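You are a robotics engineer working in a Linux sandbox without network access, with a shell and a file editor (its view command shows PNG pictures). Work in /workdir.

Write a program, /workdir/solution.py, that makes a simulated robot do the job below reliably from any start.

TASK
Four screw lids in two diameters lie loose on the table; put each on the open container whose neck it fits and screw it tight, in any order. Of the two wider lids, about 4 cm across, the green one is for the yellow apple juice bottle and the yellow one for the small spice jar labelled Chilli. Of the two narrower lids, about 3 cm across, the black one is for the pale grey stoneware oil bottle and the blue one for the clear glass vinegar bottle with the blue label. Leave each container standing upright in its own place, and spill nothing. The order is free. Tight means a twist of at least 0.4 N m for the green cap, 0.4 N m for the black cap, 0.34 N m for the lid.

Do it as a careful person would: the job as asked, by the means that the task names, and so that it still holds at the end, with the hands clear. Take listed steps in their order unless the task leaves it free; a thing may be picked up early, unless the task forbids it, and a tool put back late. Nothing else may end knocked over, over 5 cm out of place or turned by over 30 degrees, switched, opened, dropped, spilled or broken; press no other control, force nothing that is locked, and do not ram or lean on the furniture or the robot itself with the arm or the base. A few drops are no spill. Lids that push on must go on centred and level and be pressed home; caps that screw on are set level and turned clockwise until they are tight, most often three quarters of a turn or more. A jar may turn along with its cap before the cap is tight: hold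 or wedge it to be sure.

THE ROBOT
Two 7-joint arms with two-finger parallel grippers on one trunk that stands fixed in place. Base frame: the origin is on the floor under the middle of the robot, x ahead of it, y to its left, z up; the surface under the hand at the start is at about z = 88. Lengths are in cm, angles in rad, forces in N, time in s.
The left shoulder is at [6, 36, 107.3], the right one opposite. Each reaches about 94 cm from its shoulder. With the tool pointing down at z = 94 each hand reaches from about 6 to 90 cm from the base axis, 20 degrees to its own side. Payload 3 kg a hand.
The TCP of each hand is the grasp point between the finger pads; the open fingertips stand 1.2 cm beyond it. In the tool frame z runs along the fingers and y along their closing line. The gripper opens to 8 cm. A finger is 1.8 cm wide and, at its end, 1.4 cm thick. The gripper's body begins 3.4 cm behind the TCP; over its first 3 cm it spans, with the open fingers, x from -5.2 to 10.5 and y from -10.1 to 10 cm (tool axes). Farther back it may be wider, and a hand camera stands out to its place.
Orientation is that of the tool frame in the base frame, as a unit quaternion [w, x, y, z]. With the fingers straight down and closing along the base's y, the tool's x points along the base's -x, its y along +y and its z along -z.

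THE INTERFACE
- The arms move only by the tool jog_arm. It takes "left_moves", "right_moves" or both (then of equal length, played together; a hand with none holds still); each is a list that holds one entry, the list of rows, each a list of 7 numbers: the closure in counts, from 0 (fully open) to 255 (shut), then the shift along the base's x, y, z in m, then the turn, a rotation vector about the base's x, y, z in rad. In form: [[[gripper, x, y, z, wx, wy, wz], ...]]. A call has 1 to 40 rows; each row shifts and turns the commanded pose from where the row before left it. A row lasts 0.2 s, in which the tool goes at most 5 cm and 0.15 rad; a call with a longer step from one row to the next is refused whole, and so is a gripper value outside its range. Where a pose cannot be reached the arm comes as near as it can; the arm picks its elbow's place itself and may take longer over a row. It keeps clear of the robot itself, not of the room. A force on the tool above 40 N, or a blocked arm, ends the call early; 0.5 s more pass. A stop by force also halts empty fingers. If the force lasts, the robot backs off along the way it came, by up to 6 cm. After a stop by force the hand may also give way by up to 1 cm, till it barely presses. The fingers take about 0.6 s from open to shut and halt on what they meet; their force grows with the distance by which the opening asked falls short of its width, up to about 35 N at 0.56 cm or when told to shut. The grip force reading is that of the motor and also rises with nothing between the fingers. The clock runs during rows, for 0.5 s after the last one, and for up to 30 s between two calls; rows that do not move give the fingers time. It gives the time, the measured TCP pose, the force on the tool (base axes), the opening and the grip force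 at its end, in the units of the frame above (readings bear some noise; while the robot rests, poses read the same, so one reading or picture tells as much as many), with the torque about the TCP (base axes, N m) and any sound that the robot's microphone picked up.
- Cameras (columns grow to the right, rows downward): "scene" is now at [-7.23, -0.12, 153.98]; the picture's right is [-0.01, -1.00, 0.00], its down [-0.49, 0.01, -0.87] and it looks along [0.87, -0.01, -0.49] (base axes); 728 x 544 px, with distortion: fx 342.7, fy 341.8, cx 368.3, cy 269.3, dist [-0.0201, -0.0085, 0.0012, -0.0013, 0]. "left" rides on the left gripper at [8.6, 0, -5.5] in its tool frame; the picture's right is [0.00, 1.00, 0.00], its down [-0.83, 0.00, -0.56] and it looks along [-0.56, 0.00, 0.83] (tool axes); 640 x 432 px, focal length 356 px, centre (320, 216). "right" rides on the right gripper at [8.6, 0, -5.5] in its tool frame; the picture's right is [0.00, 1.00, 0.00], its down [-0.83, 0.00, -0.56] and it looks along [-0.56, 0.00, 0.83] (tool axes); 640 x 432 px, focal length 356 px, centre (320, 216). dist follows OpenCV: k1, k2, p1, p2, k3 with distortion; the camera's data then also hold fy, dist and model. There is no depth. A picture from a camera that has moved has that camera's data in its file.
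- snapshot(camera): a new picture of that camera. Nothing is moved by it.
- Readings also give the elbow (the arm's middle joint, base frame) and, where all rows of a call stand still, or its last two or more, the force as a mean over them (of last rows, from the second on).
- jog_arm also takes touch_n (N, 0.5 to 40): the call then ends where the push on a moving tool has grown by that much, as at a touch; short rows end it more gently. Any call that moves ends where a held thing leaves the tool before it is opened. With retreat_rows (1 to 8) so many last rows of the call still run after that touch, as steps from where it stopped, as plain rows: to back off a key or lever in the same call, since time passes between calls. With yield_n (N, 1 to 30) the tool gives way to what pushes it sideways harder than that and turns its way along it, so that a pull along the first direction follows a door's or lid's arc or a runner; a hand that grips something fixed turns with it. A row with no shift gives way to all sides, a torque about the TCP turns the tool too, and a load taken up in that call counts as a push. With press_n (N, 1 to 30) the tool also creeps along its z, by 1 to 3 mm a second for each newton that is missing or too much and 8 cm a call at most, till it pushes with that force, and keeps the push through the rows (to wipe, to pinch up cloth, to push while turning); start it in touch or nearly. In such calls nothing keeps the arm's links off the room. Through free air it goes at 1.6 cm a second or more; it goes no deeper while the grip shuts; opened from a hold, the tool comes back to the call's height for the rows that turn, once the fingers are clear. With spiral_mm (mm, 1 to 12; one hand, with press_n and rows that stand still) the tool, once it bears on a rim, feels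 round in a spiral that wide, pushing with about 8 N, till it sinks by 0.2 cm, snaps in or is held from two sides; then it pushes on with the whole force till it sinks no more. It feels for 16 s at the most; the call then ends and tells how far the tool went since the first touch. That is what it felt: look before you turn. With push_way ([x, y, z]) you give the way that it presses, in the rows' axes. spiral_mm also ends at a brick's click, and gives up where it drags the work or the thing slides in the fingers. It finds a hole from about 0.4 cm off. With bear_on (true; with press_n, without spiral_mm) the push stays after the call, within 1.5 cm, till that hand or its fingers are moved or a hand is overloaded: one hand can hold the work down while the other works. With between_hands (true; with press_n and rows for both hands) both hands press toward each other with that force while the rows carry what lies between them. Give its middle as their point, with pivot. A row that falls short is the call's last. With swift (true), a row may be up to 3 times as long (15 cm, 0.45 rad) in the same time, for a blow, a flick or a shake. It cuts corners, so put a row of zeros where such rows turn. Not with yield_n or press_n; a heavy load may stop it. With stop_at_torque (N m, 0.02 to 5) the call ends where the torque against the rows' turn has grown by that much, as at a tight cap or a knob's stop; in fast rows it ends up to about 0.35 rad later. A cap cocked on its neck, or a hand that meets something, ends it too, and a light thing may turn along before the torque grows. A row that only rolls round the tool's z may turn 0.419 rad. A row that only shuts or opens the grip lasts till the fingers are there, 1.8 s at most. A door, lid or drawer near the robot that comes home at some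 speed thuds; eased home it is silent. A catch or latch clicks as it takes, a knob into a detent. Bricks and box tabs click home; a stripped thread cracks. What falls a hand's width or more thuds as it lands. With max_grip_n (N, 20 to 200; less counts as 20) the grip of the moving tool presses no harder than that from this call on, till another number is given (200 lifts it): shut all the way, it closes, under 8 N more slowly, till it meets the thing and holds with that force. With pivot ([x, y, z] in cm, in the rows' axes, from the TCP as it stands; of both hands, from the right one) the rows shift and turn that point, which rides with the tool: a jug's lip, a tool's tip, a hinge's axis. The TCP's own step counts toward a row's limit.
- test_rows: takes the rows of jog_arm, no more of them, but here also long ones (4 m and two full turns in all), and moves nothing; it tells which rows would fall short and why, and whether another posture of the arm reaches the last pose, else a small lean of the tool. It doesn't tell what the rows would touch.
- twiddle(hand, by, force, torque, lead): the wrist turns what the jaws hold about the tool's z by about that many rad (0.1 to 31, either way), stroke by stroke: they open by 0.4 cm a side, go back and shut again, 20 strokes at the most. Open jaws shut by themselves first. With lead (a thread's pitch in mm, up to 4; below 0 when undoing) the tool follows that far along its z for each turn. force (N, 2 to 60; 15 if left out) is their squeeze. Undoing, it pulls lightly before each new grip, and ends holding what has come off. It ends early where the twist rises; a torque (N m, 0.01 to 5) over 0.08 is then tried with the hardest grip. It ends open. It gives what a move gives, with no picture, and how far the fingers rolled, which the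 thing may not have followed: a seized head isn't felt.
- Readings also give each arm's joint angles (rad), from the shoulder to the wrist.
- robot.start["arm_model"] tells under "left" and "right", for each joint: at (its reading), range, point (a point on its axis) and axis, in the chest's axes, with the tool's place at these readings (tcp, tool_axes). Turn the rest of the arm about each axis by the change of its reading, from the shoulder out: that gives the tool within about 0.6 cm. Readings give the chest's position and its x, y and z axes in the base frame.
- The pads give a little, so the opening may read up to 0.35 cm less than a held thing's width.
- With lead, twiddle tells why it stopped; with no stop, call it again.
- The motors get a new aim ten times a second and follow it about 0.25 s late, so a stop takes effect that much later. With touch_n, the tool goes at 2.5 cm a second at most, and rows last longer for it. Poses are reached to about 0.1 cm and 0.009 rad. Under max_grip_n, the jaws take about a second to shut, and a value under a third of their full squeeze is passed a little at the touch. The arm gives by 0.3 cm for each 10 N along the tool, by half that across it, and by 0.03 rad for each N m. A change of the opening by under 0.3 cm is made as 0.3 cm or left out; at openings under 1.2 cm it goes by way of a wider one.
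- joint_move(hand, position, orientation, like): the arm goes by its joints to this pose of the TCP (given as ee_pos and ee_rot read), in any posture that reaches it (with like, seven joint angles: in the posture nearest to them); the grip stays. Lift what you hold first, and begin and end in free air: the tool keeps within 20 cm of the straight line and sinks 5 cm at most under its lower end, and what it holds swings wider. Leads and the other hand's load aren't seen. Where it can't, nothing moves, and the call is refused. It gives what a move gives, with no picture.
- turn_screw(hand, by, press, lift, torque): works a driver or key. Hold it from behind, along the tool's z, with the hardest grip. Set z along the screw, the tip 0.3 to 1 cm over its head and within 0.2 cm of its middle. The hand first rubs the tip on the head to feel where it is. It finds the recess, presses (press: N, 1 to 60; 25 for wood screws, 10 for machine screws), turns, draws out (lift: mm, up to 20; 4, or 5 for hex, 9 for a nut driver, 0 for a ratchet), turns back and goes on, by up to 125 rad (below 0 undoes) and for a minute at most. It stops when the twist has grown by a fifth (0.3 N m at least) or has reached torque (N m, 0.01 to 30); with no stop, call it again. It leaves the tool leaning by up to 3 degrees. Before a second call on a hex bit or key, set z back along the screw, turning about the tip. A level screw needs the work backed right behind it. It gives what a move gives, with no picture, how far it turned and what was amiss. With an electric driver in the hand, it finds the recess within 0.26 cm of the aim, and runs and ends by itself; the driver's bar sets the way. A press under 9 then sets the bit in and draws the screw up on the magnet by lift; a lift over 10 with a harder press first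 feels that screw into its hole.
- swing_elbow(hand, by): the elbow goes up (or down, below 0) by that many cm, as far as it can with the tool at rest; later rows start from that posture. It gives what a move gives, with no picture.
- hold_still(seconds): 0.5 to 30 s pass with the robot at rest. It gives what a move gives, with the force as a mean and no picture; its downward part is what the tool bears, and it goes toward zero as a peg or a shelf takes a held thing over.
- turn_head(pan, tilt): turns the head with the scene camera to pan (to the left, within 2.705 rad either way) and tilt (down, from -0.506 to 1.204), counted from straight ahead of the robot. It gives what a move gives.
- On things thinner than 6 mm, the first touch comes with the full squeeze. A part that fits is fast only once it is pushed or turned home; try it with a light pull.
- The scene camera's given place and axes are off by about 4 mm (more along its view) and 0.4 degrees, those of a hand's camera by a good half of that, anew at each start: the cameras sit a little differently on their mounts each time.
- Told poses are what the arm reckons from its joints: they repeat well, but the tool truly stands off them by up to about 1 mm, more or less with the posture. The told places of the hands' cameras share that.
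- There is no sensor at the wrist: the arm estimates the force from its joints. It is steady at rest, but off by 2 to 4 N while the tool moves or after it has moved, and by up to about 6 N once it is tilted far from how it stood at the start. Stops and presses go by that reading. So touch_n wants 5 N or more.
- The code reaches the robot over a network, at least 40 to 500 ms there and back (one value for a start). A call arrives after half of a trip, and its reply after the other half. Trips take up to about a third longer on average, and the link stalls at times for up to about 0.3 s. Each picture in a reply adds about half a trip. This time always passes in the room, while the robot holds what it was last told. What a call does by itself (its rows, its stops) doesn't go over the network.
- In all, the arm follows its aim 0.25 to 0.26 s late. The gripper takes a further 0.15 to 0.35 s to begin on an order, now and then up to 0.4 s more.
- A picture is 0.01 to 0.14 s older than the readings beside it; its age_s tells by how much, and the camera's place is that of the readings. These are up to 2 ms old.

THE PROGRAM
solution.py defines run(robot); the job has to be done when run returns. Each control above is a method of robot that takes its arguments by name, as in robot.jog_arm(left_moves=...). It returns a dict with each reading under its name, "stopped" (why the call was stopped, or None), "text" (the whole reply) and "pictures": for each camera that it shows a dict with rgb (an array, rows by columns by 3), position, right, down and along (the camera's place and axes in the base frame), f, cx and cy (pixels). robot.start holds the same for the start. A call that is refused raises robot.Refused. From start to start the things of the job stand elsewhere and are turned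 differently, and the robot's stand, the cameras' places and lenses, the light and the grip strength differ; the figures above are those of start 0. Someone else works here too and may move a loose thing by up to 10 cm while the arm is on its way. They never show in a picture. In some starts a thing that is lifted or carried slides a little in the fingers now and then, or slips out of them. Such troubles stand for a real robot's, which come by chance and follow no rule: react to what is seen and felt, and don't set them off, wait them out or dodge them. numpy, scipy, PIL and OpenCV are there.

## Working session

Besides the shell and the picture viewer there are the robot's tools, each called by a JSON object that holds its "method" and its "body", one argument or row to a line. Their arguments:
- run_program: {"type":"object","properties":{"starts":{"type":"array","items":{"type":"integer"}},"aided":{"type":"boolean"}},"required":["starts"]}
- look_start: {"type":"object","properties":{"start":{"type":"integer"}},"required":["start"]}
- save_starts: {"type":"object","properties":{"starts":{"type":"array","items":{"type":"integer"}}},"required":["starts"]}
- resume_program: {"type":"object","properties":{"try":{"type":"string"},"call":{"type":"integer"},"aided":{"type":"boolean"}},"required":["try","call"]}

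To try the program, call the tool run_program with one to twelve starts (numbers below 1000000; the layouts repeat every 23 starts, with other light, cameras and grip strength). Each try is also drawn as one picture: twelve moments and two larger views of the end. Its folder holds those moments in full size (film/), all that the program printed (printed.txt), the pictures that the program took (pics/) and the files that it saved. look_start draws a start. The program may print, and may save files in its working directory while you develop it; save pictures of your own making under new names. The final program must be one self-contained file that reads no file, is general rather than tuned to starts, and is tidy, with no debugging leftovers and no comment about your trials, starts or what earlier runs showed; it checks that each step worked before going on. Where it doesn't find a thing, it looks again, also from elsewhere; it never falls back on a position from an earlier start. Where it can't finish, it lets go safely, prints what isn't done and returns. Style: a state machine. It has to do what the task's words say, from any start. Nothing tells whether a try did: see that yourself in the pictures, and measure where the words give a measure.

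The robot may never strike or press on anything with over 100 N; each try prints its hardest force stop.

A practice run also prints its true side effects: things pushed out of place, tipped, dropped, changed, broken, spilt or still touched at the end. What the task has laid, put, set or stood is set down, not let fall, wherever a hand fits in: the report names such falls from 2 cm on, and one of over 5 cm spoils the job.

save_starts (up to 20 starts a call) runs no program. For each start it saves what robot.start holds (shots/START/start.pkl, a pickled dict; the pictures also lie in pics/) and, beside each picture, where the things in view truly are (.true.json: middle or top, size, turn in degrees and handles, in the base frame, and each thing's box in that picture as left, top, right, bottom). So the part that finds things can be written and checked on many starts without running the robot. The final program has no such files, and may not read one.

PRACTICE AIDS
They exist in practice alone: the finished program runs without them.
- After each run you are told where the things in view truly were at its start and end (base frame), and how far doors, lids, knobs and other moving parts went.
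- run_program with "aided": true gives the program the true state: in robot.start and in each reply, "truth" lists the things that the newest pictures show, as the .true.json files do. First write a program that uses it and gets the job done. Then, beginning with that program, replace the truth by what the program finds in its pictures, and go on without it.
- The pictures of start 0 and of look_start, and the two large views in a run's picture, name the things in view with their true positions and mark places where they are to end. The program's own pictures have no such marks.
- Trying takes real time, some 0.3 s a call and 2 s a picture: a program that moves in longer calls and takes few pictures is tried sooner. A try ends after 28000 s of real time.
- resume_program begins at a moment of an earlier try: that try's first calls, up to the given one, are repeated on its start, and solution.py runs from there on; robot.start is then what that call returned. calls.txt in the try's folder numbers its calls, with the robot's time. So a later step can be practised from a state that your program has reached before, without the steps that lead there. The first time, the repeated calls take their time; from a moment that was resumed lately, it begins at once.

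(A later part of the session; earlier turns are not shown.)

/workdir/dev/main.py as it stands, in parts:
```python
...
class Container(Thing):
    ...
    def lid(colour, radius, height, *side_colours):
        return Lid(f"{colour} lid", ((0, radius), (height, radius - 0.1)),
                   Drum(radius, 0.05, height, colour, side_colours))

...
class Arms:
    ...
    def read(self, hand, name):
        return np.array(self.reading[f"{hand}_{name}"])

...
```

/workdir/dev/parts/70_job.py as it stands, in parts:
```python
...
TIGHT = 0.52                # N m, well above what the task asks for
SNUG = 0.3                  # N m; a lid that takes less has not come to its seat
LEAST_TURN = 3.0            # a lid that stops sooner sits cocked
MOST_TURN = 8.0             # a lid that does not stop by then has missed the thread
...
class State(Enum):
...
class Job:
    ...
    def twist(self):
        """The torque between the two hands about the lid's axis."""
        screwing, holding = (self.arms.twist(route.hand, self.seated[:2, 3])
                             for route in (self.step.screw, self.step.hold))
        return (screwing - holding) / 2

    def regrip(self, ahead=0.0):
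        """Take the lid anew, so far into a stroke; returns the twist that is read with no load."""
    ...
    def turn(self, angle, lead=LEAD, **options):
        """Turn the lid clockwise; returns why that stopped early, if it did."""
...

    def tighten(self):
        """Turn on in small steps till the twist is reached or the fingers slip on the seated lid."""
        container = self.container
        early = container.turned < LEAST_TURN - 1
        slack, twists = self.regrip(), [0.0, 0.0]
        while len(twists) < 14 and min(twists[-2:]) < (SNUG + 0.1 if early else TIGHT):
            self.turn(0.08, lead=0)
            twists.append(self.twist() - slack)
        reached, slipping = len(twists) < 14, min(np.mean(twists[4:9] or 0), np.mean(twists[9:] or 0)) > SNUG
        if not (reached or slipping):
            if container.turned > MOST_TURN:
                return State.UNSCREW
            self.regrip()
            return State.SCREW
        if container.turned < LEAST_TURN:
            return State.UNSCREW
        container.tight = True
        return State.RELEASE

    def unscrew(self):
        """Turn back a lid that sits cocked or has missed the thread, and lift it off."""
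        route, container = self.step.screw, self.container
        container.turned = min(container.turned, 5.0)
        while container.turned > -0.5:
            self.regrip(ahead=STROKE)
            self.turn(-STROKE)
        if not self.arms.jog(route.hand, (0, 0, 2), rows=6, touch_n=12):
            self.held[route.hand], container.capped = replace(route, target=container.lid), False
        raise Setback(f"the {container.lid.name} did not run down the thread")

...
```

```bash
cd /workdir/dev; cat parts/50_see.py; cat build.py; cat spy.py; cat summ.py; cat lg.py
```

```text
# ---------------------------------------------------------------- seeing

# Ranges of hue (degrees), saturation and brightness (as a share of the table's).
COLOURS = {
    "wood": ((24, 38), (0.5, 0.95), (0.35, 1.5)),
    "table": ((26, 38), (0.5, 0.95), (0.6, 1.5)),
    "green": ((66, 105), (0.35, 1.1), (0.3, 1.5)),
    "black": ((-400, 400), (-1, 0.33), (-1, 0.7)),
    "dark": ((-400, 400), (-1, 9), (-1, 0.27)),
    "yellow": ((38, 53), (0.5, 1.1), (0.8, 9)),
    "blue": ((205, 240), (0.25, 1.1), (0.3, 1.6)),
    "juice": ((43, 68), (0.2, 0.62), (0.6, 9)),
    "red": ((-12, 20), (0.55, 1.1), (0.3, 1.5)),
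    "pale": ((-400, 400), (-1, 0.3), (0.75, 9)),
    "grey": ((-400, 400), (-1, 0.47), (0.35, 1.0)),
}
COLOUR_SOFTNESS = (5, 0.12, 0.15)
PAD_CORNER = (0.88, 0.89, -0.46)   # of a shut finger's pad, in the tool frame


def ring(xy, radius, height, angles):
    """Points on level circles round upright axes; the arguments broadcast."""
    x, y = xy[..., :1] + radius * np.cos(angles), xy[..., 1:] + radius * np.sin(angles)
    return np.stack(np.broadcast_arrays(x, y, TABLE + height), -1)


class View:
    """A picture with its camera, its colour maps and the mask of what it shows unhidden."""

    def __init__(self, picture, robot_balls):
        self.camera = picture
        self.position = np.array(picture["position"])
        self.axes = np.array([picture["right"], picture["down"], picture["along"]])
        self.rgb = cv2.GaussianBlur(picture["rgb"].astype(np.float32) / 255, (0, 0), 0.8)
        hue, saturation, value = cv2.split(cv2.cvtColor(self.rgb, cv2.COLOR_RGB2HSV))
        wood = (abs(hue - 31) < 7) & (saturation > 0.5)
        brightness = np.percentile(value[wood], 60) if wood.sum() > 2000 else 0.6
        self.channels = ((hue + 60) % 360 - 60, saturation, value / brightness)
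        self.maps = {}
        self.clear = self.past(robot_balls)

    def past(self, balls):
        """The mask of the pixels whose rays miss all of these balls."""
        height, width = self.rgb.shape[:2]
        rows, columns = np.mgrid[2:height:4, 2:width:4]
        rays = np.dstack([columns - self.camera["cx"], rows - self.camera["cy"], 0 * rows + self.camera["f"]])
        rays = rays @ self.axes / np.linalg.norm(rays, axis=2, keepdims=True)
        centres = balls[:, :3] - self.position
        squared, radii = (centres ** 2).sum(1), balls[:, 3] + 0.3
        outside = squared > (radii + 1) ** 2
        missed = rays @ centres[outside].T < np.sqrt(squared[outside] - radii[outside] ** 2)
        return cv2.resize(missed.all(2).astype(np.float32), (width, height))

    def project(self, points):
        local = (points - self.position) @ self.axes.T
        x, y = np.clip(np.moveaxis(local[..., :2] / np.maximum(local[..., 2:], 1e-3), -1, 0), -2, 2)
        k1, k2, p1, p2, k3 = self.camera.get("dist", np.zeros(5))
        r2 = x * x + y * y
        gain = 1 + r2 * (k1 + r2 * (k2 + r2 * k3))
        x, y = x * gain + 2 * p1 * x * y + p2 * (r2 + 2 * x * x), y * gain + p1 * (r2 + 2 * y * y) + 2 * p2 * x * y
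        f = self.camera["f"]
        return np.stack([self.camera["cx"] + f * x, self.camera["cy"] + self.camera.get("fy", f) * y], -1)

    def colour(self, *names):
        """How well each pixel fits any of these colours, from 0 to 1."""
        for name in set(names) - set(self.maps):
            fits = [np.minimum(channel - low, high - channel) / softness + 0.5
                    for channel, (low, high), softness in zip(self.channels, COLOURS[name], COLOUR_SOFTNESS)]
            self.maps[name] = np.clip(np.min(fits, 0), 0, 1)
        return np.minimum(sum(self.maps[name] for name in names), 1)

    def sample(self, image, points):
        pixels = self.project(points).astype(np.float32)
        return cv2.remap(image, pixels, None, cv2.INTER_LINEAR, borderMode=cv2.BORDER_CONSTANT)

    def hide(self, thing):
        """Mask a thing, so that it is not taken for what lies behind it."""
        angles = np.linspace(0, 2 * np.pi, 24)
        circles = [self.project(ring(thing.xy, radius + 0.5, height, angles)) for height, radius in thing.profile]
        for pair in zip(circles, circles[1:]):
            cv2.fillConvexPoly(self.clear, cv2.convexHull(np.vstack(pair).astype(np.int32)), 0)

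    def outline(self, drum, places, band, count=7):
        """Points just inside and just outside a drum's outline as seen from here, for each place."""
        towards = self.position[:2] - places
        facing = np.arctan2(towards[:, 1:], towards[:, :1])
        edge = np.arccos(drum.radius / np.maximum(np.linalg.norm(towards, axis=1, keepdims=True), drum.radius))
        arc = np.linspace(-0.85, 0.85, count)
        side = np.arange(drum.low + 0.5, drum.high, 10 / count)
        angles = np.hstack([facing + np.pi + (np.pi - edge) * arc, facing + edge + 0 * side,
                            facing - edge + 0 * side] + [facing + edge * arc] * (1 + len(drum.bands)))
        heights = np.concatenate([0 * arc + drum.high, side, side, np.repeat((drum.low, *drum.bands), count)])
        return (ring(places, drum.radius + offset, heights, angles) for offset in (-band, band))

    def evidence(self, drum, places, band):
        """For each place: how well the drum's top and outline fit, and how much of each is in sight."""
        top = np.concatenate([ring(places, share * drum.radius, drum.high, np.arange(count) * 2 * np.pi / count)
                              for share, count in ((0.25, 3), (0.65, 7))], 1)
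        inner, outer = self.outline(replace(drum, bands=()), places, band)
        body = self.colour(drum.colour, *drum.side_colours)
        apart = 0.4 * (1 - self.sample(body, outer)) + 0.6 * self.sample(self.colour("wood"), outer)
        fits = (self.sample(self.colour(drum.colour), top), self.sample(body, inner) * apart)
        in_sight = (self.sample(self.clear, top), self.sample(self.clear, inner) * self.sample(self.clear, outer))
        return np.array([[(fit * seen).mean(1) for fit, seen in zip(fits, in_sight)],
                         [seen.mean(1) for seen in in_sight]])


def match(views, drum, places, band):
    """How well a drum at each place explains the views, from 0 to 1."""
    fit, in_sight = sum(view.evidence(drum, places, band) for view in views)
    return np.sqrt((fit / np.maximum(in_sight + 0.1, 0.7)).prod(0))


def around(centre, reach, step):
    offsets = np.arange(-reach, reach + step / 2, step)
    return centre + np.array(list(product(offsets, repeat=len(centre))))


def search(views, drum, places, expected=None):
    """The place that fits a drum best, and how well; the expected place is preferred."""
    scores = match(views, drum, places, 0.7)
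    candidates = [] if expected is None else [(expected, 1.3)]
    for _ in range(3):
        candidates.append((places[scores.argmax()], 1.0))
        scores[np.linalg.norm(places - places[scores.argmax()], axis=1) < 3] = 0
    found = []
    for rough, weight in candidates:
        near = around(rough, 1.2, 0.2)
        found.append((near[match(views, drum, near, 0.4).argmax()], weight * match(views, drum, near, 0.7).max()))
    return max(found, key=lambda pair: pair[1])


def table_cells(views):
    """For each view and cell of the grid: whether it is in sight, and whether it shows the bare table."""
    points = np.dstack([GRID, np.full(GRID.shape[:2], TABLE)])
    seen = np.array([view.sample(view.clear, points) > 0.9 for view in views])
    return seen, seen & np.array([view.sample(view.colour("table"), points) > 0.5 for view in views])


def table_front(views):
    """The x of the table's front edge."""
    seen, bare = table_cells(views)
    share = (bare | ~seen).all(0)[:, abs(GRID_Y) < 45].mean(1)
    return GRID_X[np.argmax(ndimage.minimum_filter1d(share, 3, origin=-1) > 0.6)]


def clutter_gap(views, layout):
    """For each cell, the distance to the nearest one that something foreign to the job covers."""
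    seen, bare = table_cells(views)
    covered = ~bare.any(0) & (GRID[..., 0] > layout.front + 2)
    for thing in layout.things:
        distance = np.linalg.norm(GRID - thing.xy, axis=-1)
        covered &= distance > thing.radius + np.where(seen.any(0), 2, thing.height)
    return ndimage.distance_transform_edt(~ndimage.binary_opening(covered, np.ones((2, 2))))


def edge_fit(views, drum, places, step):
    """How well the outline of a drum at each of these nearby places lies on edges in the views."""
    total = 0
    for view in views:
        distance = np.linalg.norm(view.position - (*places.mean(0), TABLE + drum.high))
        inner, outer = view.outline(drum, places, max(2 * distance / view.camera["f"], step), 15)
        contrast = np.linalg.norm(view.sample(view.rgb, inner) - view.sample(view.rgb, outer), axis=-1)
        total += (np.tanh(contrast / 0.25) * view.sample(view.clear, outer)).mean(1)
    return total


def sharpen(views, drum, xy, reach):
    """The nearby place at which a drum's outline fits the edges best."""
    for reach, step in ((reach, 0.1), (0.15, 0.03)):
        places = around(xy, reach, step)
        xy = places[edge_fit(views, drum, places, step).argmax()]
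    return xy


def spot(view, drum, xy):
    """Where a close view shows a drum that is expected near a place, and how clearly."""
    places = around(xy, 4, 0.08)
    inner, _ = view.outline(replace(drum, bands=()), places, 0.45)
    coloured = view.sample(view.colour(drum.colour, *drum.side_colours), inner).mean(1)
    scores = edge_fit([view], drum, places, 0.06) * coloured / (1 + 0.1 * np.linalg.norm(places - xy, axis=1))
    return sharpen([view], drum, places[scores.argmax()], 0.2), scores.max()


def find_neck(view, container):
    """Where a view from above shows the neck of a container that the other hand holds."""
    collar = container.collar
    if collar is None:
        return sharpen([view], container.drum, container.xy, 0.5)
    places = around(container.xy, 0.9, 0.03)
    angles = bearing(container.xy, view.position) + np.linspace(-1.7, 1.7, 31)
    inner, outer = (view.sample(view.colour(collar.colour), ring(places, collar.radius + offset, collar.low, angles))
                    for offset in (-0.12, 0.12))
    scores = (inner - outer).mean(1)
    return places[scores.argmax()] if scores.max() > 0.3 else container.xy


def find_held_lid(view, lid, upright):
    """The pose of a held lid's underside, which would be `upright` had the lid not slid in the fingers."""
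    arc = np.linspace(-1.05, 1.05, 15)
    outward = np.c_[np.cos(np.r_[arc, arc + np.pi]), np.sin(np.r_[arc, arc + np.pi]), np.zeros(30)]
    heights, radii = np.repeat(lid.profile, 15, axis=0).T
    rims = radii[:, None] * outward + heights[:, None] * (0, 0, 1)
    best = np.zeros(3)
    for reach, step in ((0.9, 0.1), (0.15, 0.03)):
        slides = around(best, reach, step)
        turns = upright[:3, :3] @ rot("y", slides[:, 1] / 2)
        origins = upright[:3, 3] + slides * (1, 0, 1) @ upright[:3, :3].T
        inner, outer = (view.sample(view.rgb, (rims + offset * outward) @ turns.transpose(0, 2, 1) + origins[:, None])
                        for offset in (-max(step, 0.07), max(step, 0.07)))
        scores = np.tanh(np.linalg.norm(inner - outer, axis=-1) / 0.15).mean(1) - abs(slides) @ (0.02, 0.15, 0.15)
        i = scores.argmax()
        best = slides[i]
    return pose(origins[i], turns[i])


def mount_error(view, tool, opening):
    """How far a hand's camera sits from its told place (tool axes), by the seams of the finger pads."""
    along = np.linspace(0.2, 1.5, 8)[:, None]
    seam = np.vstack([along * (0, 0, 1), along * (-1, 0, 0)]) + PAD_CORNER + (0, opening / 2, 0)
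    grey = np.log(view.rgb.mean(2) + 0.05)
    error = np.zeros(3)
    for reach, step in ((0.96, 0.12), (0.16, 0.04), (0.06, 0.015)):
        errors = around(error, reach, step)
        contrast = 0
        for side, outward in product((1, -1), repeat=2):
            points = (seam + (0, outward * max(step, 0.05), 0)) * (1, side, 1) - errors[:, None]
            contrast += outward * view.sample(grey, points @ tool[:3, :3].T + tool[:3, 3])
        error = errors[np.tanh(contrast / 2).mean(1).argmax()]
    return error


import glob
src=''.join(open(p).read() for p in sorted(glob.glob('/workdir/dev/parts/*.py'))).rstrip()+'\n'
open('/workdir/dev/main.py','w').write(src)
"""Development wrapper: logs every call, with truth if aided."""
import pickle,numpy as np,time,main
from main import *
from col import key
np.set_printoptions(precision=2,suppress=True,linewidth=250)
class Spy:
    def __init__(s,robot):
        s.r=robot; s.start=robot.start; s.Refused=robot.Refused; s.log=open('log.txt','w'); s.truth={}; s.n=0; s.h='left'; s.last=robot.start; s.job=None; s.tag=''; s.shots=[]; s.note(robot.start)
    def note(s,r):
        for t in r.get('truth',[]):
            k=key(t)
            if k:
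                old=s.truth.get(k); s.truth[k]=t
                if old is None or np.abs(np.subtract(old['centre'],t['centre'])).max()>0.15 or abs(old['tilt']-t['tilt'])>1: s.log.write(f"      {k} {t['centre']} tilt {t['tilt']} yaw {t['yaw']}\n")
    def __getattr__(s,name):
        f=getattr(s.r,name)
        def g(**k):
            s.n+=1
            try: r=f(**k)
            except s.Refused as e: s.log.write(f'{s.n} {name} REFUSED {e} {np.round(k.get("like",0),2)}\n'); s.log.flush(); raise
            if name=='snapshot':
                s.log.write(f"{s.n} snap {k['camera']} {s.tag}\n"); s.note(r)
                s.shots.append(dict(n=s.n,tag=s.tag,cam=k['camera'],pic={a:b for a,b in r['pictures'][k['camera']].items() if a!='rgb'},reading={a:b for a,b in s.last.items() if a not in('pictures','text','truth')},truth=dict(s.truth)))
                import cv2; cv2.imwrite(f'p{s.n:03d}.png',r['pictures'][k['camera']]['rgb'][...,::-1]); pickle.dump(s.shots,open('shots.pkl','wb'))
            else:
                s.last=r; h=s.h=k.get('hand') or ('left' if 'left_moves' in k else 'right' if 'right_moves' in k else s.h); m=k.get(h+'_moves'); o={a:b for a,b in k.items() if a not in(h+'_moves','hand','position','orientation','like','pivot','push_way')}
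                d=f"g{m[0][0][0]} n{len(m[0])} d{(np.sum(m[0],0)[1:4]*100).round(2)} w{np.sum(m[0],0)[6]:.2f}" if m else ''
                x=''
                if s.job and s.job.held[OTHER[h]] is not None and s.job.held[OTHER[h]].from_the_side:
                    oh=OTHER[h]; x=f" | {r[oh+'_ee_pos']} F{r[oh+'_ft_force']} T{r[oh+'_wrist_torque'][2]}"
                snd=[v for a,v in r.items() if 'sound' in a and v]
                s.log.write(f"{s.n} t{r['t']:.0f} {s.tag} {name[:5]} {h[0]} {d} {o or ''} -> {r[h+'_ee_pos']} F{r[h+'_ft_force']} T{r[h+'_wrist_torque'][2]} w{r[h+'_grip_width']}/{r[h+'_grasp_force']}{x} {snd or ''} {(r['stopped'] or '')[:70]} Q{np.round(r[h+'_joint angles'],1).tolist()}\n"); s.note(r)
            s.log.flush(); return r
        return g
def tkey(t): return t.drum.colour if isinstance(t,Lid) else t.name.split()[0]
def tagged(cls):
    for st in State:
        n=st.name.lower()
        if hasattr(cls,n):
            def w(self,f=getattr(cls,n),n=n):
                self.arms.robot.tag=n; self.arms.robot.job=self; return f(self)
            setattr(cls,n,w)
    return cls
import sys,re,glob
for f in sorted(glob.glob(f'/workdir/runs/{sys.argv[1]}/log.txt')):
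    print(f.split('/')[-2]); cur=None; tag=''; out=''; n=0
    for l in open(f):
        if l[0]!=' ':
            w=l.split(); tag=w[2] if len(w)>2 else ''
            if 'press_n' in l: out+=' S' if 'spiral' in l else ' P'
            if 'REFUSED' in l: out+=' [refused]'
            m=re.search(r' w[\d.]+/([\d.]+)',l)
            if m and tag=='tighten' and float(m[1])>10: force=m[1]
        elif '# aim' in l:
            if out: print(out,'F',force)
            out='  '+l.strip()[6:]
        elif '# tw' in l and tag=='tighten':
            w=l.split(); out+=f" {float(w[4])*100:.0f}"+(f"@{float(w[5]):.0f}" if len(w)>5 else '')
    print(out,'F',force)
import sys,re
f=sys.argv[1]; a=int(sys.argv[2]); b=int(sys.argv[3]) if len(sys.argv)>3 else 10**6; n=0
for l in open(f'/workdir/runs/{f}/log.txt'):
    if l[0]!=' ': n=int(l.split()[0])
    if a<=n<=b:
        l=l.rstrip()
        if len(sys.argv)<5: l=re.sub(r' Q\[.*','',l)
        print(re.sub(r' +',' ',l).replace(', ',',').replace('jog_a ','')[:210])
```

```bash
cd /workdir; cd dev; python3 build.py; cd ..; cp solution.py dev/aided2_sol.py; cp dev/main.py solution.py; ls runs | tail -20
```

```text
010_start17
010_start18
010_start19
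010_start20
010_start21
010_start22
011_start4
012_start4
012_start8
013_start1
013_start11
013_start13
013_start3
013_start7
013_start8
014_start7
015_start1
015_start11
015_start3
015_start7
```

{"method": "run_program", "body": {
  "starts": [25,27,28,29]
}}

```text
start 25: the program ran to its end; ended at 762 s after 336 calls; force stops 0; side effects: none; picture: runs/016_start25/film.png
truly, at the start (base frame, cm): apple juice bottle middle [60.8, 17.3, 97.9], turned -3.0 degrees; stoneware oil bottle middle [61.7, 2.6, 98.6], turned -3.0 degrees; condiment bottle middle [59.9, -41.3, 99.6], turned 164.0 degrees; spice jar middle [56.6, -15.5, 93.0], turned 22.0 degrees; lid middle [50.0, -23.0, 88.9], turned -90.0 degrees; lid middle [50.0, -9.0, 88.9], turned -90.0 degrees; black cap middle [50.0, 5.0, 88.8], turned -90.0 degrees; green cap middle [50.0, 20.0, 88.8], turned -90.0 degrees
truly, at the end (base frame, cm): apple juice bottle middle [60.9, 17.4, 97.9], turned -4.0 degrees; stoneware oil bottle middle [61.6, 2.7, 98.6], turned -4.0 degrees; condiment bottle middle [59.7, -41.3, 99.6], turned 165.0 degrees; spice jar middle [56.4, -16.2, 93.0], turned 31.0 degrees; lid middle [59.7, -41.3, 110.7], turned -155.0 degrees; green cap middle [60.9, 17.4, 107.4], turned -8.0 degrees

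start 27: the program ran to its end; ended at 575 s after 268 calls; force stops 0; side effects: none; picture: runs/016_start27/film.png
truly, at the start (base frame, cm): apple juice bottle middle [54.5, 39.1, 97.9], turned -91.0 degrees; stoneware oil bottle middle [58.6, 22.9, 98.6], turned -49.0 degrees; condiment bottle middle [54.8, -28.1, 99.6], turned 114.0 degrees; spice jar middle [45.1, 2.1, 93.0], turned 0.0 degrees; green cap middle [50.0, 25.0, 88.8], turned -90.0 degrees; red cherry middle [76.1, 36.7, 89.6], turned -149.0 degrees; red cherry middle [75.5, 39.3, 89.6], turned 160.0 degrees; red cherry middle [78.4, 35.4, 89.6], turned -90.0 degrees; lid middle [50.0, -18.0, 88.9], turned -90.0 degrees; red cherry middle [78.5, 38.4, 89.6], turned -100.0 degrees; red cherry middle [77.3, 41.3, 89.6], turned 110.0 degrees; white cherry bowl middle [78.5, 38.5, 90.1], turned -90.0 degrees; red cherry middle [80.8, 36.6, 89.6], turned -41.0 degrees; black cap middle [50.0, 10.0, 88.8], turned -90.0 degrees; red cherry middle [79.9, 41.0, 89.6], turned 55.0 degrees; lid middle [50.0, -4.0, 88.9], turned -90.0 degrees
truly, at the end (base frame, cm): apple juice bottle middle [54.5, 39.1, 97.9], turned -92.0 degrees; stoneware oil bottle middle [58.5, 23.3, 98.6], turned -48.0 degrees; condiment bottle middle [54.8, -28.1, 99.6], turned 114.0 degrees; spice jar middle [45.9, 2.8, 93.0], turned -13.0 degrees; lid middle [54.8, -28.1, 110.7], turned 136.0 degrees; green cap middle [54.5, 39.1, 107.4], turned -56.0 degrees; black cap middle [58.5, 23.3, 108.9], turned -33.0 degrees

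start 28: the program ran to its end; ended at 766 s after 334 calls; force stops 0; side effects: none; picture: runs/016_start28/film.png
truly, at the start (base frame, cm): apple juice bottle middle [61.2, 26.2, 97.9], turned 23.0 degrees; stoneware oil bottle middle [57.1, 16.4, 98.6], turned -3.0 degrees; condiment bottle middle [52.9, -36.3, 99.6], turned 106.0 degrees; spice jar middle [56.1, 8.8, 93.0], turned 3.0 degrees; lid middle [50.0, -18.0, 88.9], turned -90.0 degrees; lid middle [50.0, -4.0, 88.9], turned -90.0 degrees; green cap middle [50.0, 25.0, 88.8], turned -90.0 degrees
truly, at the end (base frame, cm): apple juice bottle middle [61.3, 26.2, 97.9], turned 25.0 degrees; stoneware oil bottle middle [57.5, 16.4, 98.6], turned -3.0 degrees; condiment bottle middle [53.1, -36.4, 99.6], turned 107.0 degrees; spice jar middle [56.5, 9.2, 93.0], turned 3.0 degrees; lid middle [53.1, -36.4, 110.7], turned 102.0 degrees; green cap middle [61.3, 26.2, 107.4], turned -108.0 degrees; black cap middle [57.5, 16.4, 108.9], turned -19.0 degrees

start 29: the program ran to its end; ended at 625 s after 291 calls; force stops 0; side effects: none; picture: runs/016_start29/film.png
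truly, at the start (base frame, cm): apple juice bottle middle [45.0, 30.8, 97.9], turned -178.0 degrees; stoneware oil bottle middle [60.8, -8.5, 98.6], turned 92.0 degrees; condiment bottle middle [59.1, -27.4, 99.6], turned -164.0 degrees; spice jar middle [50.8, -1.3, 93.0], turned -49.0 degrees; lid middle [50.0, -23.0, 88.9], turned -90.0 degrees; green cap middle [50.0, 20.0, 88.8], turned -90.0 degrees; lid middle [50.0, -9.0, 88.9], turned -90.0 degrees; lime middle [85.0, -34.5, 92.4], turned -87.0 degrees
truly, at the end (base frame, cm): apple juice bottle middle [45.1, 30.8, 97.9], turned -179.0 degrees; stoneware oil bottle middle [61.3, -8.4, 98.6], turned 92.0 degrees; condiment bottle middle [59.1, -27.4, 99.6], turned -170.0 degrees; spice jar middle [50.7, -1.2, 93.0], turned -49.0 degrees; green cap middle [45.1, 30.8, 107.4], turned 37.0 degrees; lid middle [59.1, -27.4, 110.7], turned -176.0 degrees
```

View /workdir/runs/016_start25/film.png

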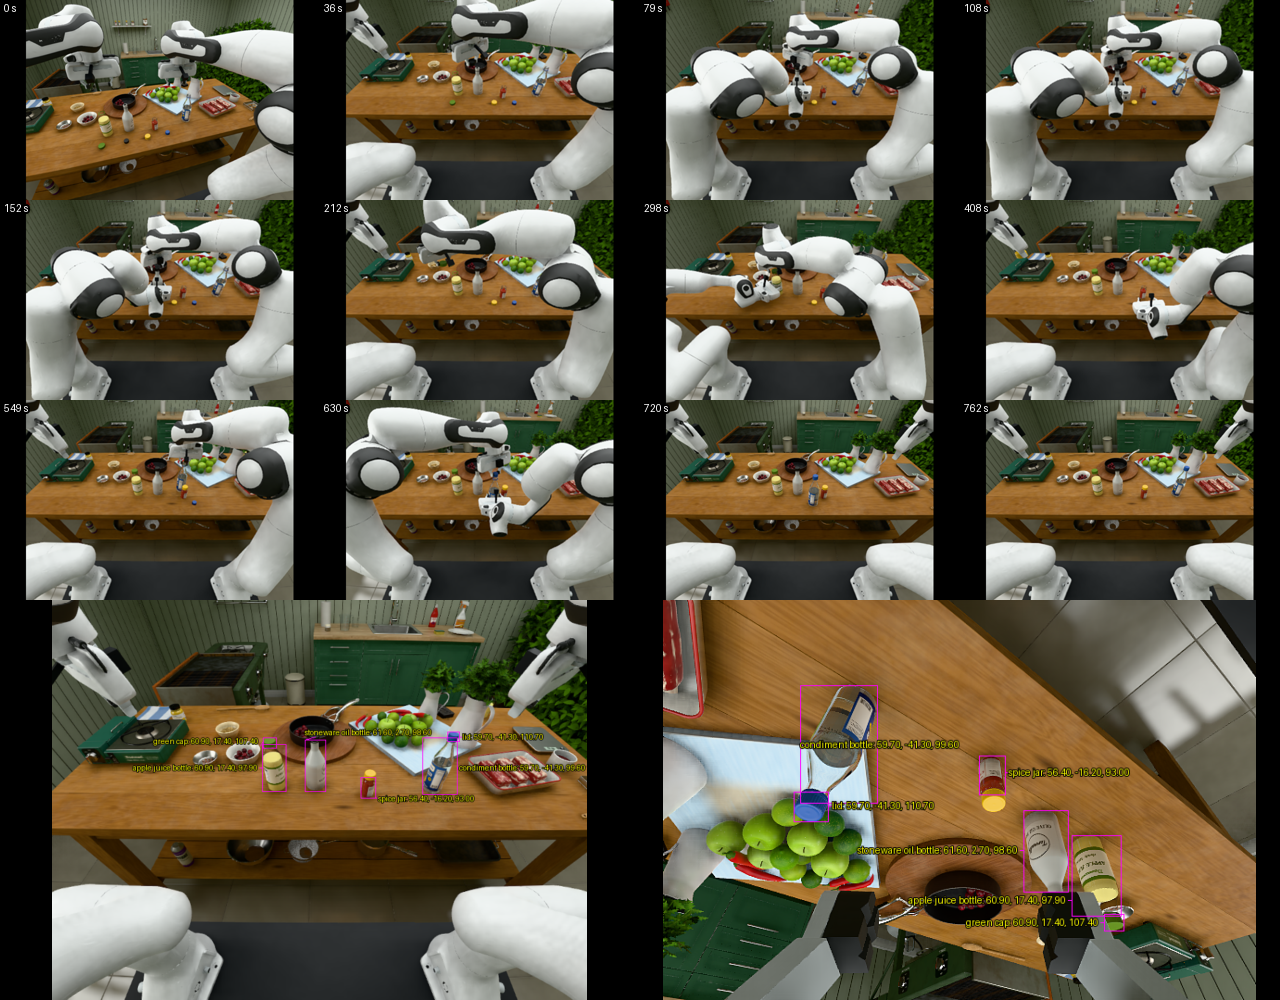

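```bash
cd /workdir/runs; ls 016_start25 016_start25/film; cat 016_start*/printed.txt; head -30 016_start25/calls.txt
```

```text
016_start25:
calls.txt
film
film.png
pics
printed.txt
solution.py

016_start25/film:
00_0s.png
01_36s.png
02_79s.png
03_108s.png
04_152s.png
05_212s.png
06_298s.png
07_408s.png
08_549s.png
09_630s.png
10_720s.png
11_762s.png
1 1.4 s turn_head
2 3.4 s joint_move
3 5.2 s joint_move
4 6.7 s joint_move
5 8.3 s joint_move
6 8.5 s snapshot
7 8.9 s snapshot
8 9.3 s snapshot
9 12.5 s jog_arm
10 14.4 s joint_move
11 16.9 s joint_move
12 24.0 s jog_arm
13 24.4 s snapshot
14 26.5 s jog_arm
15 28.5 s jog_arm
16 30.4 s jog_arm
17 35.6 s jog_arm
18 38.1 s joint_move
19 40.5 s joint_move
20 41.8 s jog_arm
21 44.2 s joint_move
22 46.7 s joint_move
23 53.5 s jog_arm
24 53.8 s snapshot
25 55.2 s jog_arm
26 58.6 s jog_arm
27 60.4 s jog_arm
28 63.6 s joint_move
29 66.1 s joint_move
30 68.5 s jog_arm
```

```bash
cd /workdir/dev; python3 - <<'E'
p='parts/70_job.py'; s=open(p).read()
a=s.index('    def tighten(self):'); b=s.index('    def unscrew(self):')
s=s[:a]+'''    def tighten(self):
        """Turn on in small steps till the twist is reached or the fingers slip on the seated lid."""
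        container = self.container
        enough, readings = (TIGHT, 3) if container.turned > LEAST_TURN - 1 else (SNUG + 0.1, 2)
        slack, twists, stiff = self.regrip(), [], False
        while not stiff and len(twists) < 12:
            self.turn(0.08, lead=0)
            twists.append(self.twist() - slack)
            stiff = len(twists) >= readings and min(twists[-readings:]) > enough
        if stiff or min(np.mean(twists[2:7]), np.mean(twists[7:])) > SNUG:
            container.tight = container.turned > LEAST_TURN
            return State.RELEASE if container.tight else State.UNSCREW
        if container.turned > MOST_TURN:
            return State.UNSCREW
        self.regrip()
        return State.SCREW

'''+s[b:]
open(p,'w').write(s)
E
python3 build.py; cp aided2_sol.py ../solution.py
```

```text
(no output)
```

{"method": "run_program", "body": {
  "starts": [100,101,102,103,104,105,106,107,108,109,110,111],
  "aided": true
}}

```text
start 100: the program ran to its end; ended at 622 s after 275 calls; force stops 0; side effects: none; picture: runs/017_start100/film.png
truly, at the start (base frame, cm): apple juice bottle middle [46.2, 46.2, 97.9], turned -85.0 degrees; stoneware oil bottle middle [61.2, 16.1, 98.6], turned 159.0 degrees; condiment bottle middle [60.8, -33.4, 99.6], turned -83.0 degrees; spice jar middle [56.3, -7.4, 93.0], turned -105.0 degrees; green cap middle [50.0, 30.0, 88.8], turned -90.0 degrees; lid middle [50.0, -13.0, 88.9], turned -90.0 degrees; lid middle [50.0, 1.0, 88.9], turned -90.0 degrees; black cap middle [50.0, 15.0, 88.8], turned -90.0 degrees
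truly, at the end (base frame, cm): apple juice bottle middle [46.3, 46.2, 97.9], turned -85.0 degrees; stoneware oil bottle middle [61.2, 16.1, 98.6], turned 158.0 degrees; condiment bottle middle [61.0, -33.2, 99.6], turned -85.0 degrees; spice jar middle [56.3, -7.4, 93.0], turned -107.0 degrees; green cap middle [46.3, 46.2, 107.4], turned -26.0 degrees; lid middle [61.0, -33.2, 110.7], turned 175.0 degrees; black cap middle [61.2, 16.1, 108.9], turned 43.0 degrees
oil 4.8 REL; FETCH: the left hand was stopped: stopped in row 11 (left hand): the held thing left the tool; the commanded pose is now the measured one
app 4.8 REL; vin 5.2 REL; spi 5.0 REL;

start 101: the program ran to its end; ended at 878 s after 439 calls; force stops 0; side effects: none; picture: runs/017_start101/film.png
truly, at the start (base frame, cm): apple juice bottle middle [39.8, 17.5, 97.9], turned -15.0 degrees; stoneware oil bottle middle [54.0, 28.2, 98.6], turned -48.0 degrees; condiment bottle middle [49.0, -35.0, 99.6], turned 77.0 degrees; spice jar middle [52.4, 15.8, 93.0], turned -157.0 degrees; lid middle [45.0, -18.0, 88.9], turned -90.0 degrees; lid middle [45.0, -4.0, 88.9], turned -90.0 degrees; red cherry middle [70.5, 39.3, 89.6], turned 160.0 degrees; red cherry middle [71.1, 36.7, 89.6], turned -149.0 degrees; red cherry middle [72.3, 41.3, 89.6], turned 110.0 degrees; red cherry middle [73.5, 38.4, 89.6], turned -100.0 degrees; red cherry middle [73.4, 35.4, 89.6], turned -90.0 degrees; green cap middle [45.0, 25.0, 88.8], turned -90.0 degrees; white cherry bowl middle [73.5, 38.5, 90.1], turned -90.0 degrees; red cherry middle [74.9, 41.0, 89.6], turned 55.0 degrees; red cherry middle [75.8, 36.6, 89.6], turned -41.0 degrees; red cherry middle [76.8, 39.3, 89.6],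 turned 11.0 degrees
truly, at the end (base frame, cm): apple juice bottle middle [40.3, 17.1, 97.9], turned -11.0 degrees; stoneware oil bottle middle [54.3, 28.4, 98.6], turned -49.0 degrees; condiment bottle middle [49.2, -35.2, 99.6], turned 76.0 degrees; spice jar middle [52.6, 15.8, 93.0], turned -158.0 degrees; lid middle [49.2, -35.2, 110.7], turned 103.0 degrees; black cap middle [54.3, 28.4, 108.9], turned 10.0 degrees; green cap middle [40.3, 17.1, 107.3], turned 20.0 degrees; lid middle [52.6, 15.8, 97.4], turned -53.0 degrees
FETCH: the right hand was stopped: stopped in row 16 (right hand): the held thing left the tool; the commanded pose is now the measured one
locate vinegar bottle left [ 0.26 -0.81]
aim vinegar [ 0.25 -0.33  0.29] 0
vin 5.2 REL; oil 5.0 REL; CARRY: the spice jar is no longer where it was
aim spice [ 0.09 -0.08  0.05] 5
spi 4.8 REL; SEAT: the green lid has slid in the fingers
app 5.0 REL;

start 102: the program ran to its end; ended at 733 s after 347 calls; force stops 0; side effects: none; picture: runs/017_start102/film.png
truly, at the start (base frame, cm): apple juice bottle middle [50.4, 38.0, 97.9], turned -120.0 degrees; stoneware oil bottle middle [58.9, 16.7, 98.6], turned 31.0 degrees; condiment bottle middle [60.4, -27.4, 99.6], turned 177.0 degrees; spice jar middle [51.6, -15.4, 93.0], turned 13.0 degrees; lid middle [50.0, -23.0, 88.9], turned -90.0 degrees; lid middle [50.0, -9.0, 88.9], turned -90.0 degrees
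truly, at the end (base frame, cm): apple juice bottle middle [50.4, 37.9, 97.9], turned -121.0 degrees; stoneware oil bottle middle [58.8, 16.2, 98.6], turned 27.0 degrees; condiment bottle middle [60.0, -27.5, 99.6], turned 172.0 degrees; spice jar middle [51.7, -15.4, 93.0], turned 9.0 degrees; green cap middle [50.4, 37.9, 107.4], turned -96.0 degrees; lid middle [60.0, -27.5, 110.7], turned -122.0 degrees; black cap middle [58.8, 16.2, 108.9], turned 75.0 degrees; lid middle [51.7, -15.4, 97.4], turned -112.0 degrees
oil 4.8 REL; app 4.7 REL; spi 2.0 SCR; spi 4.8 REL; locate vinegar bottle left [ 0.62 -0.04]
aim vinegar [0.46 0.06 0.14] 1
vin 5.1 REL;

start 103: the program ran to its end; ended at 563 s after 267 calls; force stops 0; side effects: none; picture: runs/017_start103/film.png
truly, at the start (base frame, cm): apple juice bottle middle [44.3, 39.6, 97.9], turned 101.0 degrees; stoneware oil bottle middle [55.8, 17.3, 98.6], turned 137.0 degrees; condiment bottle middle [52.4, -3.6, 99.6], turned 10.0 degrees; spice jar middle [51.6, -22.1, 93.0], turned -49.0 degrees; lid middle [45.0, -13.0, 88.9], turned -90.0 degrees; lid middle [45.0, 1.0, 88.9], turned -90.0 degrees; green cap middle [45.0, 30.0, 88.8], turned -90.0 degrees; black cap middle [45.0, 15.0, 88.8], turned -90.0 degrees
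truly, at the end (base frame, cm): apple juice bottle middle [44.3, 39.6, 97.9], turned 100.0 degrees; stoneware oil bottle middle [55.8, 17.3, 98.6], turned 138.0 degrees; condiment bottle middle [52.6, -3.5, 99.6], turned 11.0 degrees; spice jar middle [51.8, -22.1, 93.0], turned -60.0 degrees; green cap middle [44.3, 39.6, 107.4], turned -121.0 degrees; black cap middle [55.8, 17.3, 108.8], turned 78.0 degrees; lid middle [51.8, -22.1, 97.4], turned -70.0 degrees; lid middle [52.6, -3.5, 110.7], turned -62.0 degrees
oil 4.9 REL; app 4.7 REL; locate vinegar bottle right [0.75 0.14]
vin 5.2 REL; spi 5.0 REL;

start 104: the program ran to its end; ended at 656 s after 259 calls; force stops 0; side effects: none; picture: runs/017_start104/film.png
truly, at the start (base frame, cm): apple juice bottle middle [57.5, 38.5, 97.9], turned -156.0 degrees; stoneware oil bottle middle [61.8, 22.1, 98.6], turned -95.0 degrees; condiment bottle middle [58.0, -39.4, 99.6], turned 14.0 degrees; spice jar middle [60.0, -11.2, 93.0], turned 48.0 degrees; green cap middle [50.0, 20.0, 88.8], turned -90.0 degrees; red cherry middle [76.1, 31.7, 89.6], turned -149.0 degrees; red cherry middle [75.5, 34.3, 89.6], turned 160.0 degrees; red cherry middle [78.4, 30.4, 89.6], turned -90.0 degrees; red cherry middle [78.5, 33.4, 89.6], turned -100.0 degrees; red cherry middle [77.3, 36.3, 89.6], turned 110.0 degrees; white cherry bowl middle [78.5, 33.5, 90.1], turned -90.0 degrees; red cherry middle [80.8, 31.6, 89.6], turned -41.0 degrees; red cherry middle [79.9, 36.0, 89.6], turned 55.0 degrees; red cherry middle [81.8, 34.3, 89.6], turned 11.0 degrees; black cap middle [50.0, 5.0, 88.8], turned -90.0 degrees; lid middle [50.0, -23.0, 88.9], turned -90.0 degrees
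truly, at the end (base frame, cm): apple juice bottle middle [57.4, 38.6, 97.9], turned -157.0 degrees; stoneware oil bottle middle [61.7, 22.1, 98.6], turned -95.0 degrees; condiment bottle middle [58.0, -39.5, 99.6], turned 14.0 degrees; spice jar middle [60.1, -11.1, 93.0], turned 50.0 degrees; lid middle [58.0, -39.5, 110.7], turned 170.0 degrees; green cap middle [57.4, 38.6, 107.3], turned -112.0 degrees; black cap middle [61.7, 22.1, 108.9], turned -92.0 degrees
oil 4.7 REL; app 4.8 REL; vin 4.9 REL; aim spice [ 0.   -0.3  -0.03] 4
spi 4.7 REL;

start 105: the program ran to its end; ended at 621 s after 292 calls; force stops 0; side effects: none; picture: runs/017_start105/film.png
truly, at the start (base frame, cm): apple juice bottle middle [46.7, 41.2, 97.9], turned 175.0 degrees; stoneware oil bottle middle [56.2, 15.7, 98.6], turned 22.0 degrees; condiment bottle middle [40.2, -30.2, 99.6], turned -14.0 degrees; spice jar middle [51.6, -2.6, 93.0], turned 117.0 degrees; lid middle [45.0, -18.0, 88.9], turned -90.0 degrees; green cap middle [45.0, 25.0, 88.8], turned -90.0 degrees; lid middle [45.0, -4.0, 88.9], turned -90.0 degrees
truly, at the end (base frame, cm): apple juice bottle middle [46.8, 41.1, 97.9], turned 175.0 degrees; stoneware oil bottle middle [56.2, 15.7, 98.6], turned 21.0 degrees; condiment bottle middle [40.2, -30.2, 99.6], turned -15.0 degrees; spice jar middle [51.6, -2.5, 93.0], turned 115.0 degrees; lid middle [40.2, -30.2, 110.7], turned -30.0 degrees; green cap middle [46.8, 41.1, 107.4], turned -81.0 degrees; black cap middle [56.2, 15.7, 108.8], turned 177.0 degrees
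oil 4.8 REL; app 4.6 REL; vin 3.3 SCR; vin 5.6 REL; spi 3.4 SCR; spi 4.8 REL;

start 106: the program ran to its end; ended at 753 s after 355 calls; force stops 0; side effects: none; picture: runs/017_start106/film.png
truly, at the start (base frame, cm): apple juice bottle middle [59.6, 33.1, 97.9], turned 143.0 degrees; stoneware oil bottle middle [54.9, 12.3, 98.6], turned 74.0 degrees; condiment bottle middle [63.1, -21.6, 99.6], turned -35.0 degrees; spice jar middle [56.4, -1.1, 93.0], turned -94.0 degrees; lid middle [55.0, -23.0, 88.9], turned -90.0 degrees; lid middle [55.0, -9.0, 88.9], turned -90.0 degrees; green cap middle [55.0, 20.0, 88.8], turned -90.0 degrees; red cherry middle [80.5, 34.3, 89.6], turned 160.0 degrees; red cherry middle [81.1, 31.7, 89.6], turned -149.0 degrees; red cherry middle [82.3, 36.3, 89.6], turned 110.0 degrees; black cap middle [55.0, 5.0, 88.8], turned -90.0 degrees; red cherry middle [83.4, 30.4, 89.6], turned -90.0 degrees; red cherry middle [83.5, 33.4, 89.6], turned -100.0 degrees
truly, at the end (base frame, cm): apple juice bottle middle [59.6, 33.1, 97.9], turned 143.0 degrees; stoneware oil bottle middle [55.4, 11.7, 98.6], turned 74.0 degrees; condiment bottle middle [63.6, -21.8, 99.6], turned -33.0 degrees; spice jar middle [56.7, -1.2, 93.0], turned -99.0 degrees; green cap middle [59.6, 33.1, 107.4], turned -76.0 degrees; lid middle [63.6, -21.8, 110.7], turned -177.0 degrees; black cap middle [55.4, 11.7, 108.9], turned -179.0 degrees
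locate vinegar bottle left [ 1.07 -0.46]
aim vinegar [0.41 0.19 0.19] 0
vin 5.6 REL; spi 4.9 REL; oil 5.1 REL; app 4.7 REL;

start 107: the program ran to its end; ended at 560 s after 265 calls; force stops 0; side effects: none; picture: runs/017_start107/film.png
truly, at the start (base frame, cm): apple juice bottle middle [64.9, 34.0, 97.9], turned 124.0 degrees; stoneware oil bottle middle [62.1, 6.1, 98.6], turned -3.0 degrees; condiment bottle middle [62.0, -35.5, 99.6], turned 48.0 degrees; spice jar middle [63.9, -13.5, 93.0], turned 50.0 degrees; green cap middle [55.0, 25.0, 88.8], turned -90.0 degrees; black cap middle [55.0, 10.0, 88.8], turned -90.0 degrees; lid middle [55.0, -18.0, 88.9], turned -90.0 degrees
truly, at the end (base frame, cm): apple juice bottle middle [64.9, 33.9, 97.9], turned 124.0 degrees; stoneware oil bottle middle [62.2, 6.1, 98.6], turned -4.0 degrees; condiment bottle middle [62.0, -35.6, 99.6], turned 50.0 degrees; spice jar middle [63.6, -13.5, 93.0], turned 35.0 degrees; lid middle [62.0, -35.6, 110.7], turned 170.0 degrees; green cap middle [64.9, 33.9, 107.4], turned -109.0 degrees
app 4.6 REL; vin 5.2 REL; spi 5.2 REL; oil 5.0 REL;

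start 108: the program ran to its end; ended at 951 s after 467 calls; force stops 0; side effects: none; picture: runs/017_start108/film.png
truly, at the start (base frame, cm): apple juice bottle middle [46.1, 44.1, 97.9], turned 157.0 degrees; stoneware oil bottle middle [56.5, 23.1, 98.6], turned -92.0 degrees; condiment bottle middle [55.4, -33.0, 99.6], turned -124.0 degrees; spice jar middle [44.6, 16.2, 93.0], turned 90.0 degrees; green cap middle [50.0, 30.0, 88.8], turned -90.0 degrees; lid middle [50.0, -13.0, 88.9], turned -90.0 degrees; lid middle [50.0, 1.0, 88.9], turned -90.0 degrees
truly, at the end (base frame, cm): apple juice bottle middle [46.1, 44.0, 97.9], turned 155.0 degrees; stoneware oil bottle middle [56.8, 23.1, 98.6], turned -101.0 degrees; condiment bottle middle [55.4, -32.9, 99.6], turned -129.0 degrees; spice jar middle [44.9, 16.1, 93.0], turned 89.0 degrees; green cap middle [46.1, 44.0, 107.3], turned -99.0 degrees; lid middle [55.4, -32.9, 110.7], turned 157.0 degrees; black cap middle [56.8, 23.1, 108.9], turned -50.0 degrees; lid middle [44.9, 16.1, 97.4], turned 17.0 degrees
SEAT: the blue lid did not sink onto the neck
vin 5.0 REL; app 4.4 SCR; app 4.8 REL; CARRY: the spice jar is no longer where it was
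CARRY: the spice jar is no longer where it was
spi 5.9 REL; oil 5.0 REL;

start 109: the program ran to its end; ended at 639 s after 265 calls; force stops 0; side effects: none; picture: runs/017_start109/film.png
truly, at the start (base frame, cm): apple juice bottle middle [60.2, 36.8, 97.9], turned -117.0 degrees; stoneware oil bottle middle [57.1, 17.0, 98.6], turned -92.0 degrees; condiment bottle middle [57.8, -26.0, 99.6], turned -33.0 degrees; spice jar middle [57.4, 0.6, 93.0], turned 147.0 degrees; green cap middle [50.0, 25.0, 88.8], turned -90.0 degrees; lid middle [50.0, -18.0, 88.9], turned -90.0 degrees; lid middle [50.0, -4.0, 88.9], turned -90.0 degrees
truly, at the end (base frame, cm): apple juice bottle middle [60.3, 36.8, 97.9], turned -117.0 degrees; stoneware oil bottle middle [57.2, 17.0, 98.6], turned -96.0 degrees; condiment bottle middle [57.8, -26.0, 99.6], turned -36.0 degrees; spice jar middle [57.3, 0.6, 93.0], turned 141.0 degrees; lid middle [57.8, -26.0, 110.7], turned -159.0 degrees; green cap middle [60.3, 36.8, 107.4], turned -110.0 degrees; black cap middle [57.2, 17.0, 108.9], turned 102.0 degrees
aim oil [-0.04 -0.06 -0.01] 3
oil 4.8 REL; app 4.7 REL; vin 5.7 REL; spi 4.7 REL;

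start 110: the program ran to its end; ended at 672 s after 325 calls; force stops 0; side effects: none; picture: runs/017_start110/film.png
truly, at the start (base frame, cm): apple juice bottle middle [58.4, 24.3, 97.9], turned -37.0 degrees; stoneware oil bottle middle [60.3, 7.9, 98.6], turned -62.0 degrees; condiment bottle middle [57.8, -17.9, 99.6], turned -125.0 degrees; spice jar middle [46.9, -11.8, 93.0], turned 107.0 degrees; lid middle [50.0, -18.0, 88.9], turned -90.0 degrees; lime middle [85.0, -29.5, 92.4], turned -87.0 degrees; lime middle [88.3, -24.2, 92.5], turned -92.0 degrees; green cap middle [50.0, 25.0, 88.8], turned -90.0 degrees; lid middle [50.0, -4.0, 88.9], turned -90.0 degrees; lime middle [86.4, -37.1, 92.5], turned -90.0 degrees
truly, at the end (base frame, cm): apple juice bottle middle [58.4, 24.3, 97.9], turned -38.0 degrees; stoneware oil bottle middle [60.3, 8.2, 98.6], turned -62.0 degrees; condiment bottle middle [57.7, -17.9, 99.6], turned -131.0 degrees; spice jar middle [47.1, -11.6, 93.0], turned 107.0 degrees; green cap middle [58.4, 24.3, 107.4], turned -114.0 degrees; lid middle [57.7, -17.9, 110.7], turned -126.0 degrees; lid middle [47.1, -11.6, 97.5], turned -13.0 degrees; black cap middle [60.3, 8.2, 108.8], turned 120.0 degrees
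oil 5.9 REL; app 4.7 REL; vin 5.3 REL; spi 4.8 REL;

start 111: the program ran to its end; ended at 572 s after 276 calls; force stops 0; side effects: none; picture: runs/017_start111/film.png
truly, at the start (base frame, cm): apple juice bottle middle [53.7, 44.2, 97.9], turned -56.0 degrees; stoneware oil bottle middle [59.3, 20.7, 98.6], turned -122.0 degrees; condiment bottle middle [54.5, -37.5, 99.6], turned -49.0 degrees; spice jar middle [56.8, 1.2, 93.0], turned -66.0 degrees; lid middle [50.0, -18.0, 88.9], turned -90.0 degrees; green cap middle [50.0, 25.0, 88.8], turned -90.0 degrees; lid middle [50.0, -4.0, 88.9], turned -90.0 degrees; black cap middle [50.0, 10.0, 88.8], turned -90.0 degrees
truly, at the end (base frame, cm): apple juice bottle middle [53.8, 43.4, 97.9], turned -60.0 degrees; stoneware oil bottle middle [59.3, 20.7, 98.6], turned -122.0 degrees; condiment bottle middle [54.5, -37.6, 99.6], turned -49.0 degrees; spice jar middle [57.1, 2.0, 93.0], turned -69.0 degrees; lid middle [54.5, -37.6, 110.7], turned 163.0 degrees; green cap middle [53.8, 43.4, 107.4], turned -91.0 degrees; black cap middle [59.3, 20.7, 108.9], turned 77.0 degrees
oil 4.8 REL; app 4.2 SCR; app 4.7 REL; vin 5.0 REL; spi 6.0 REL;
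```

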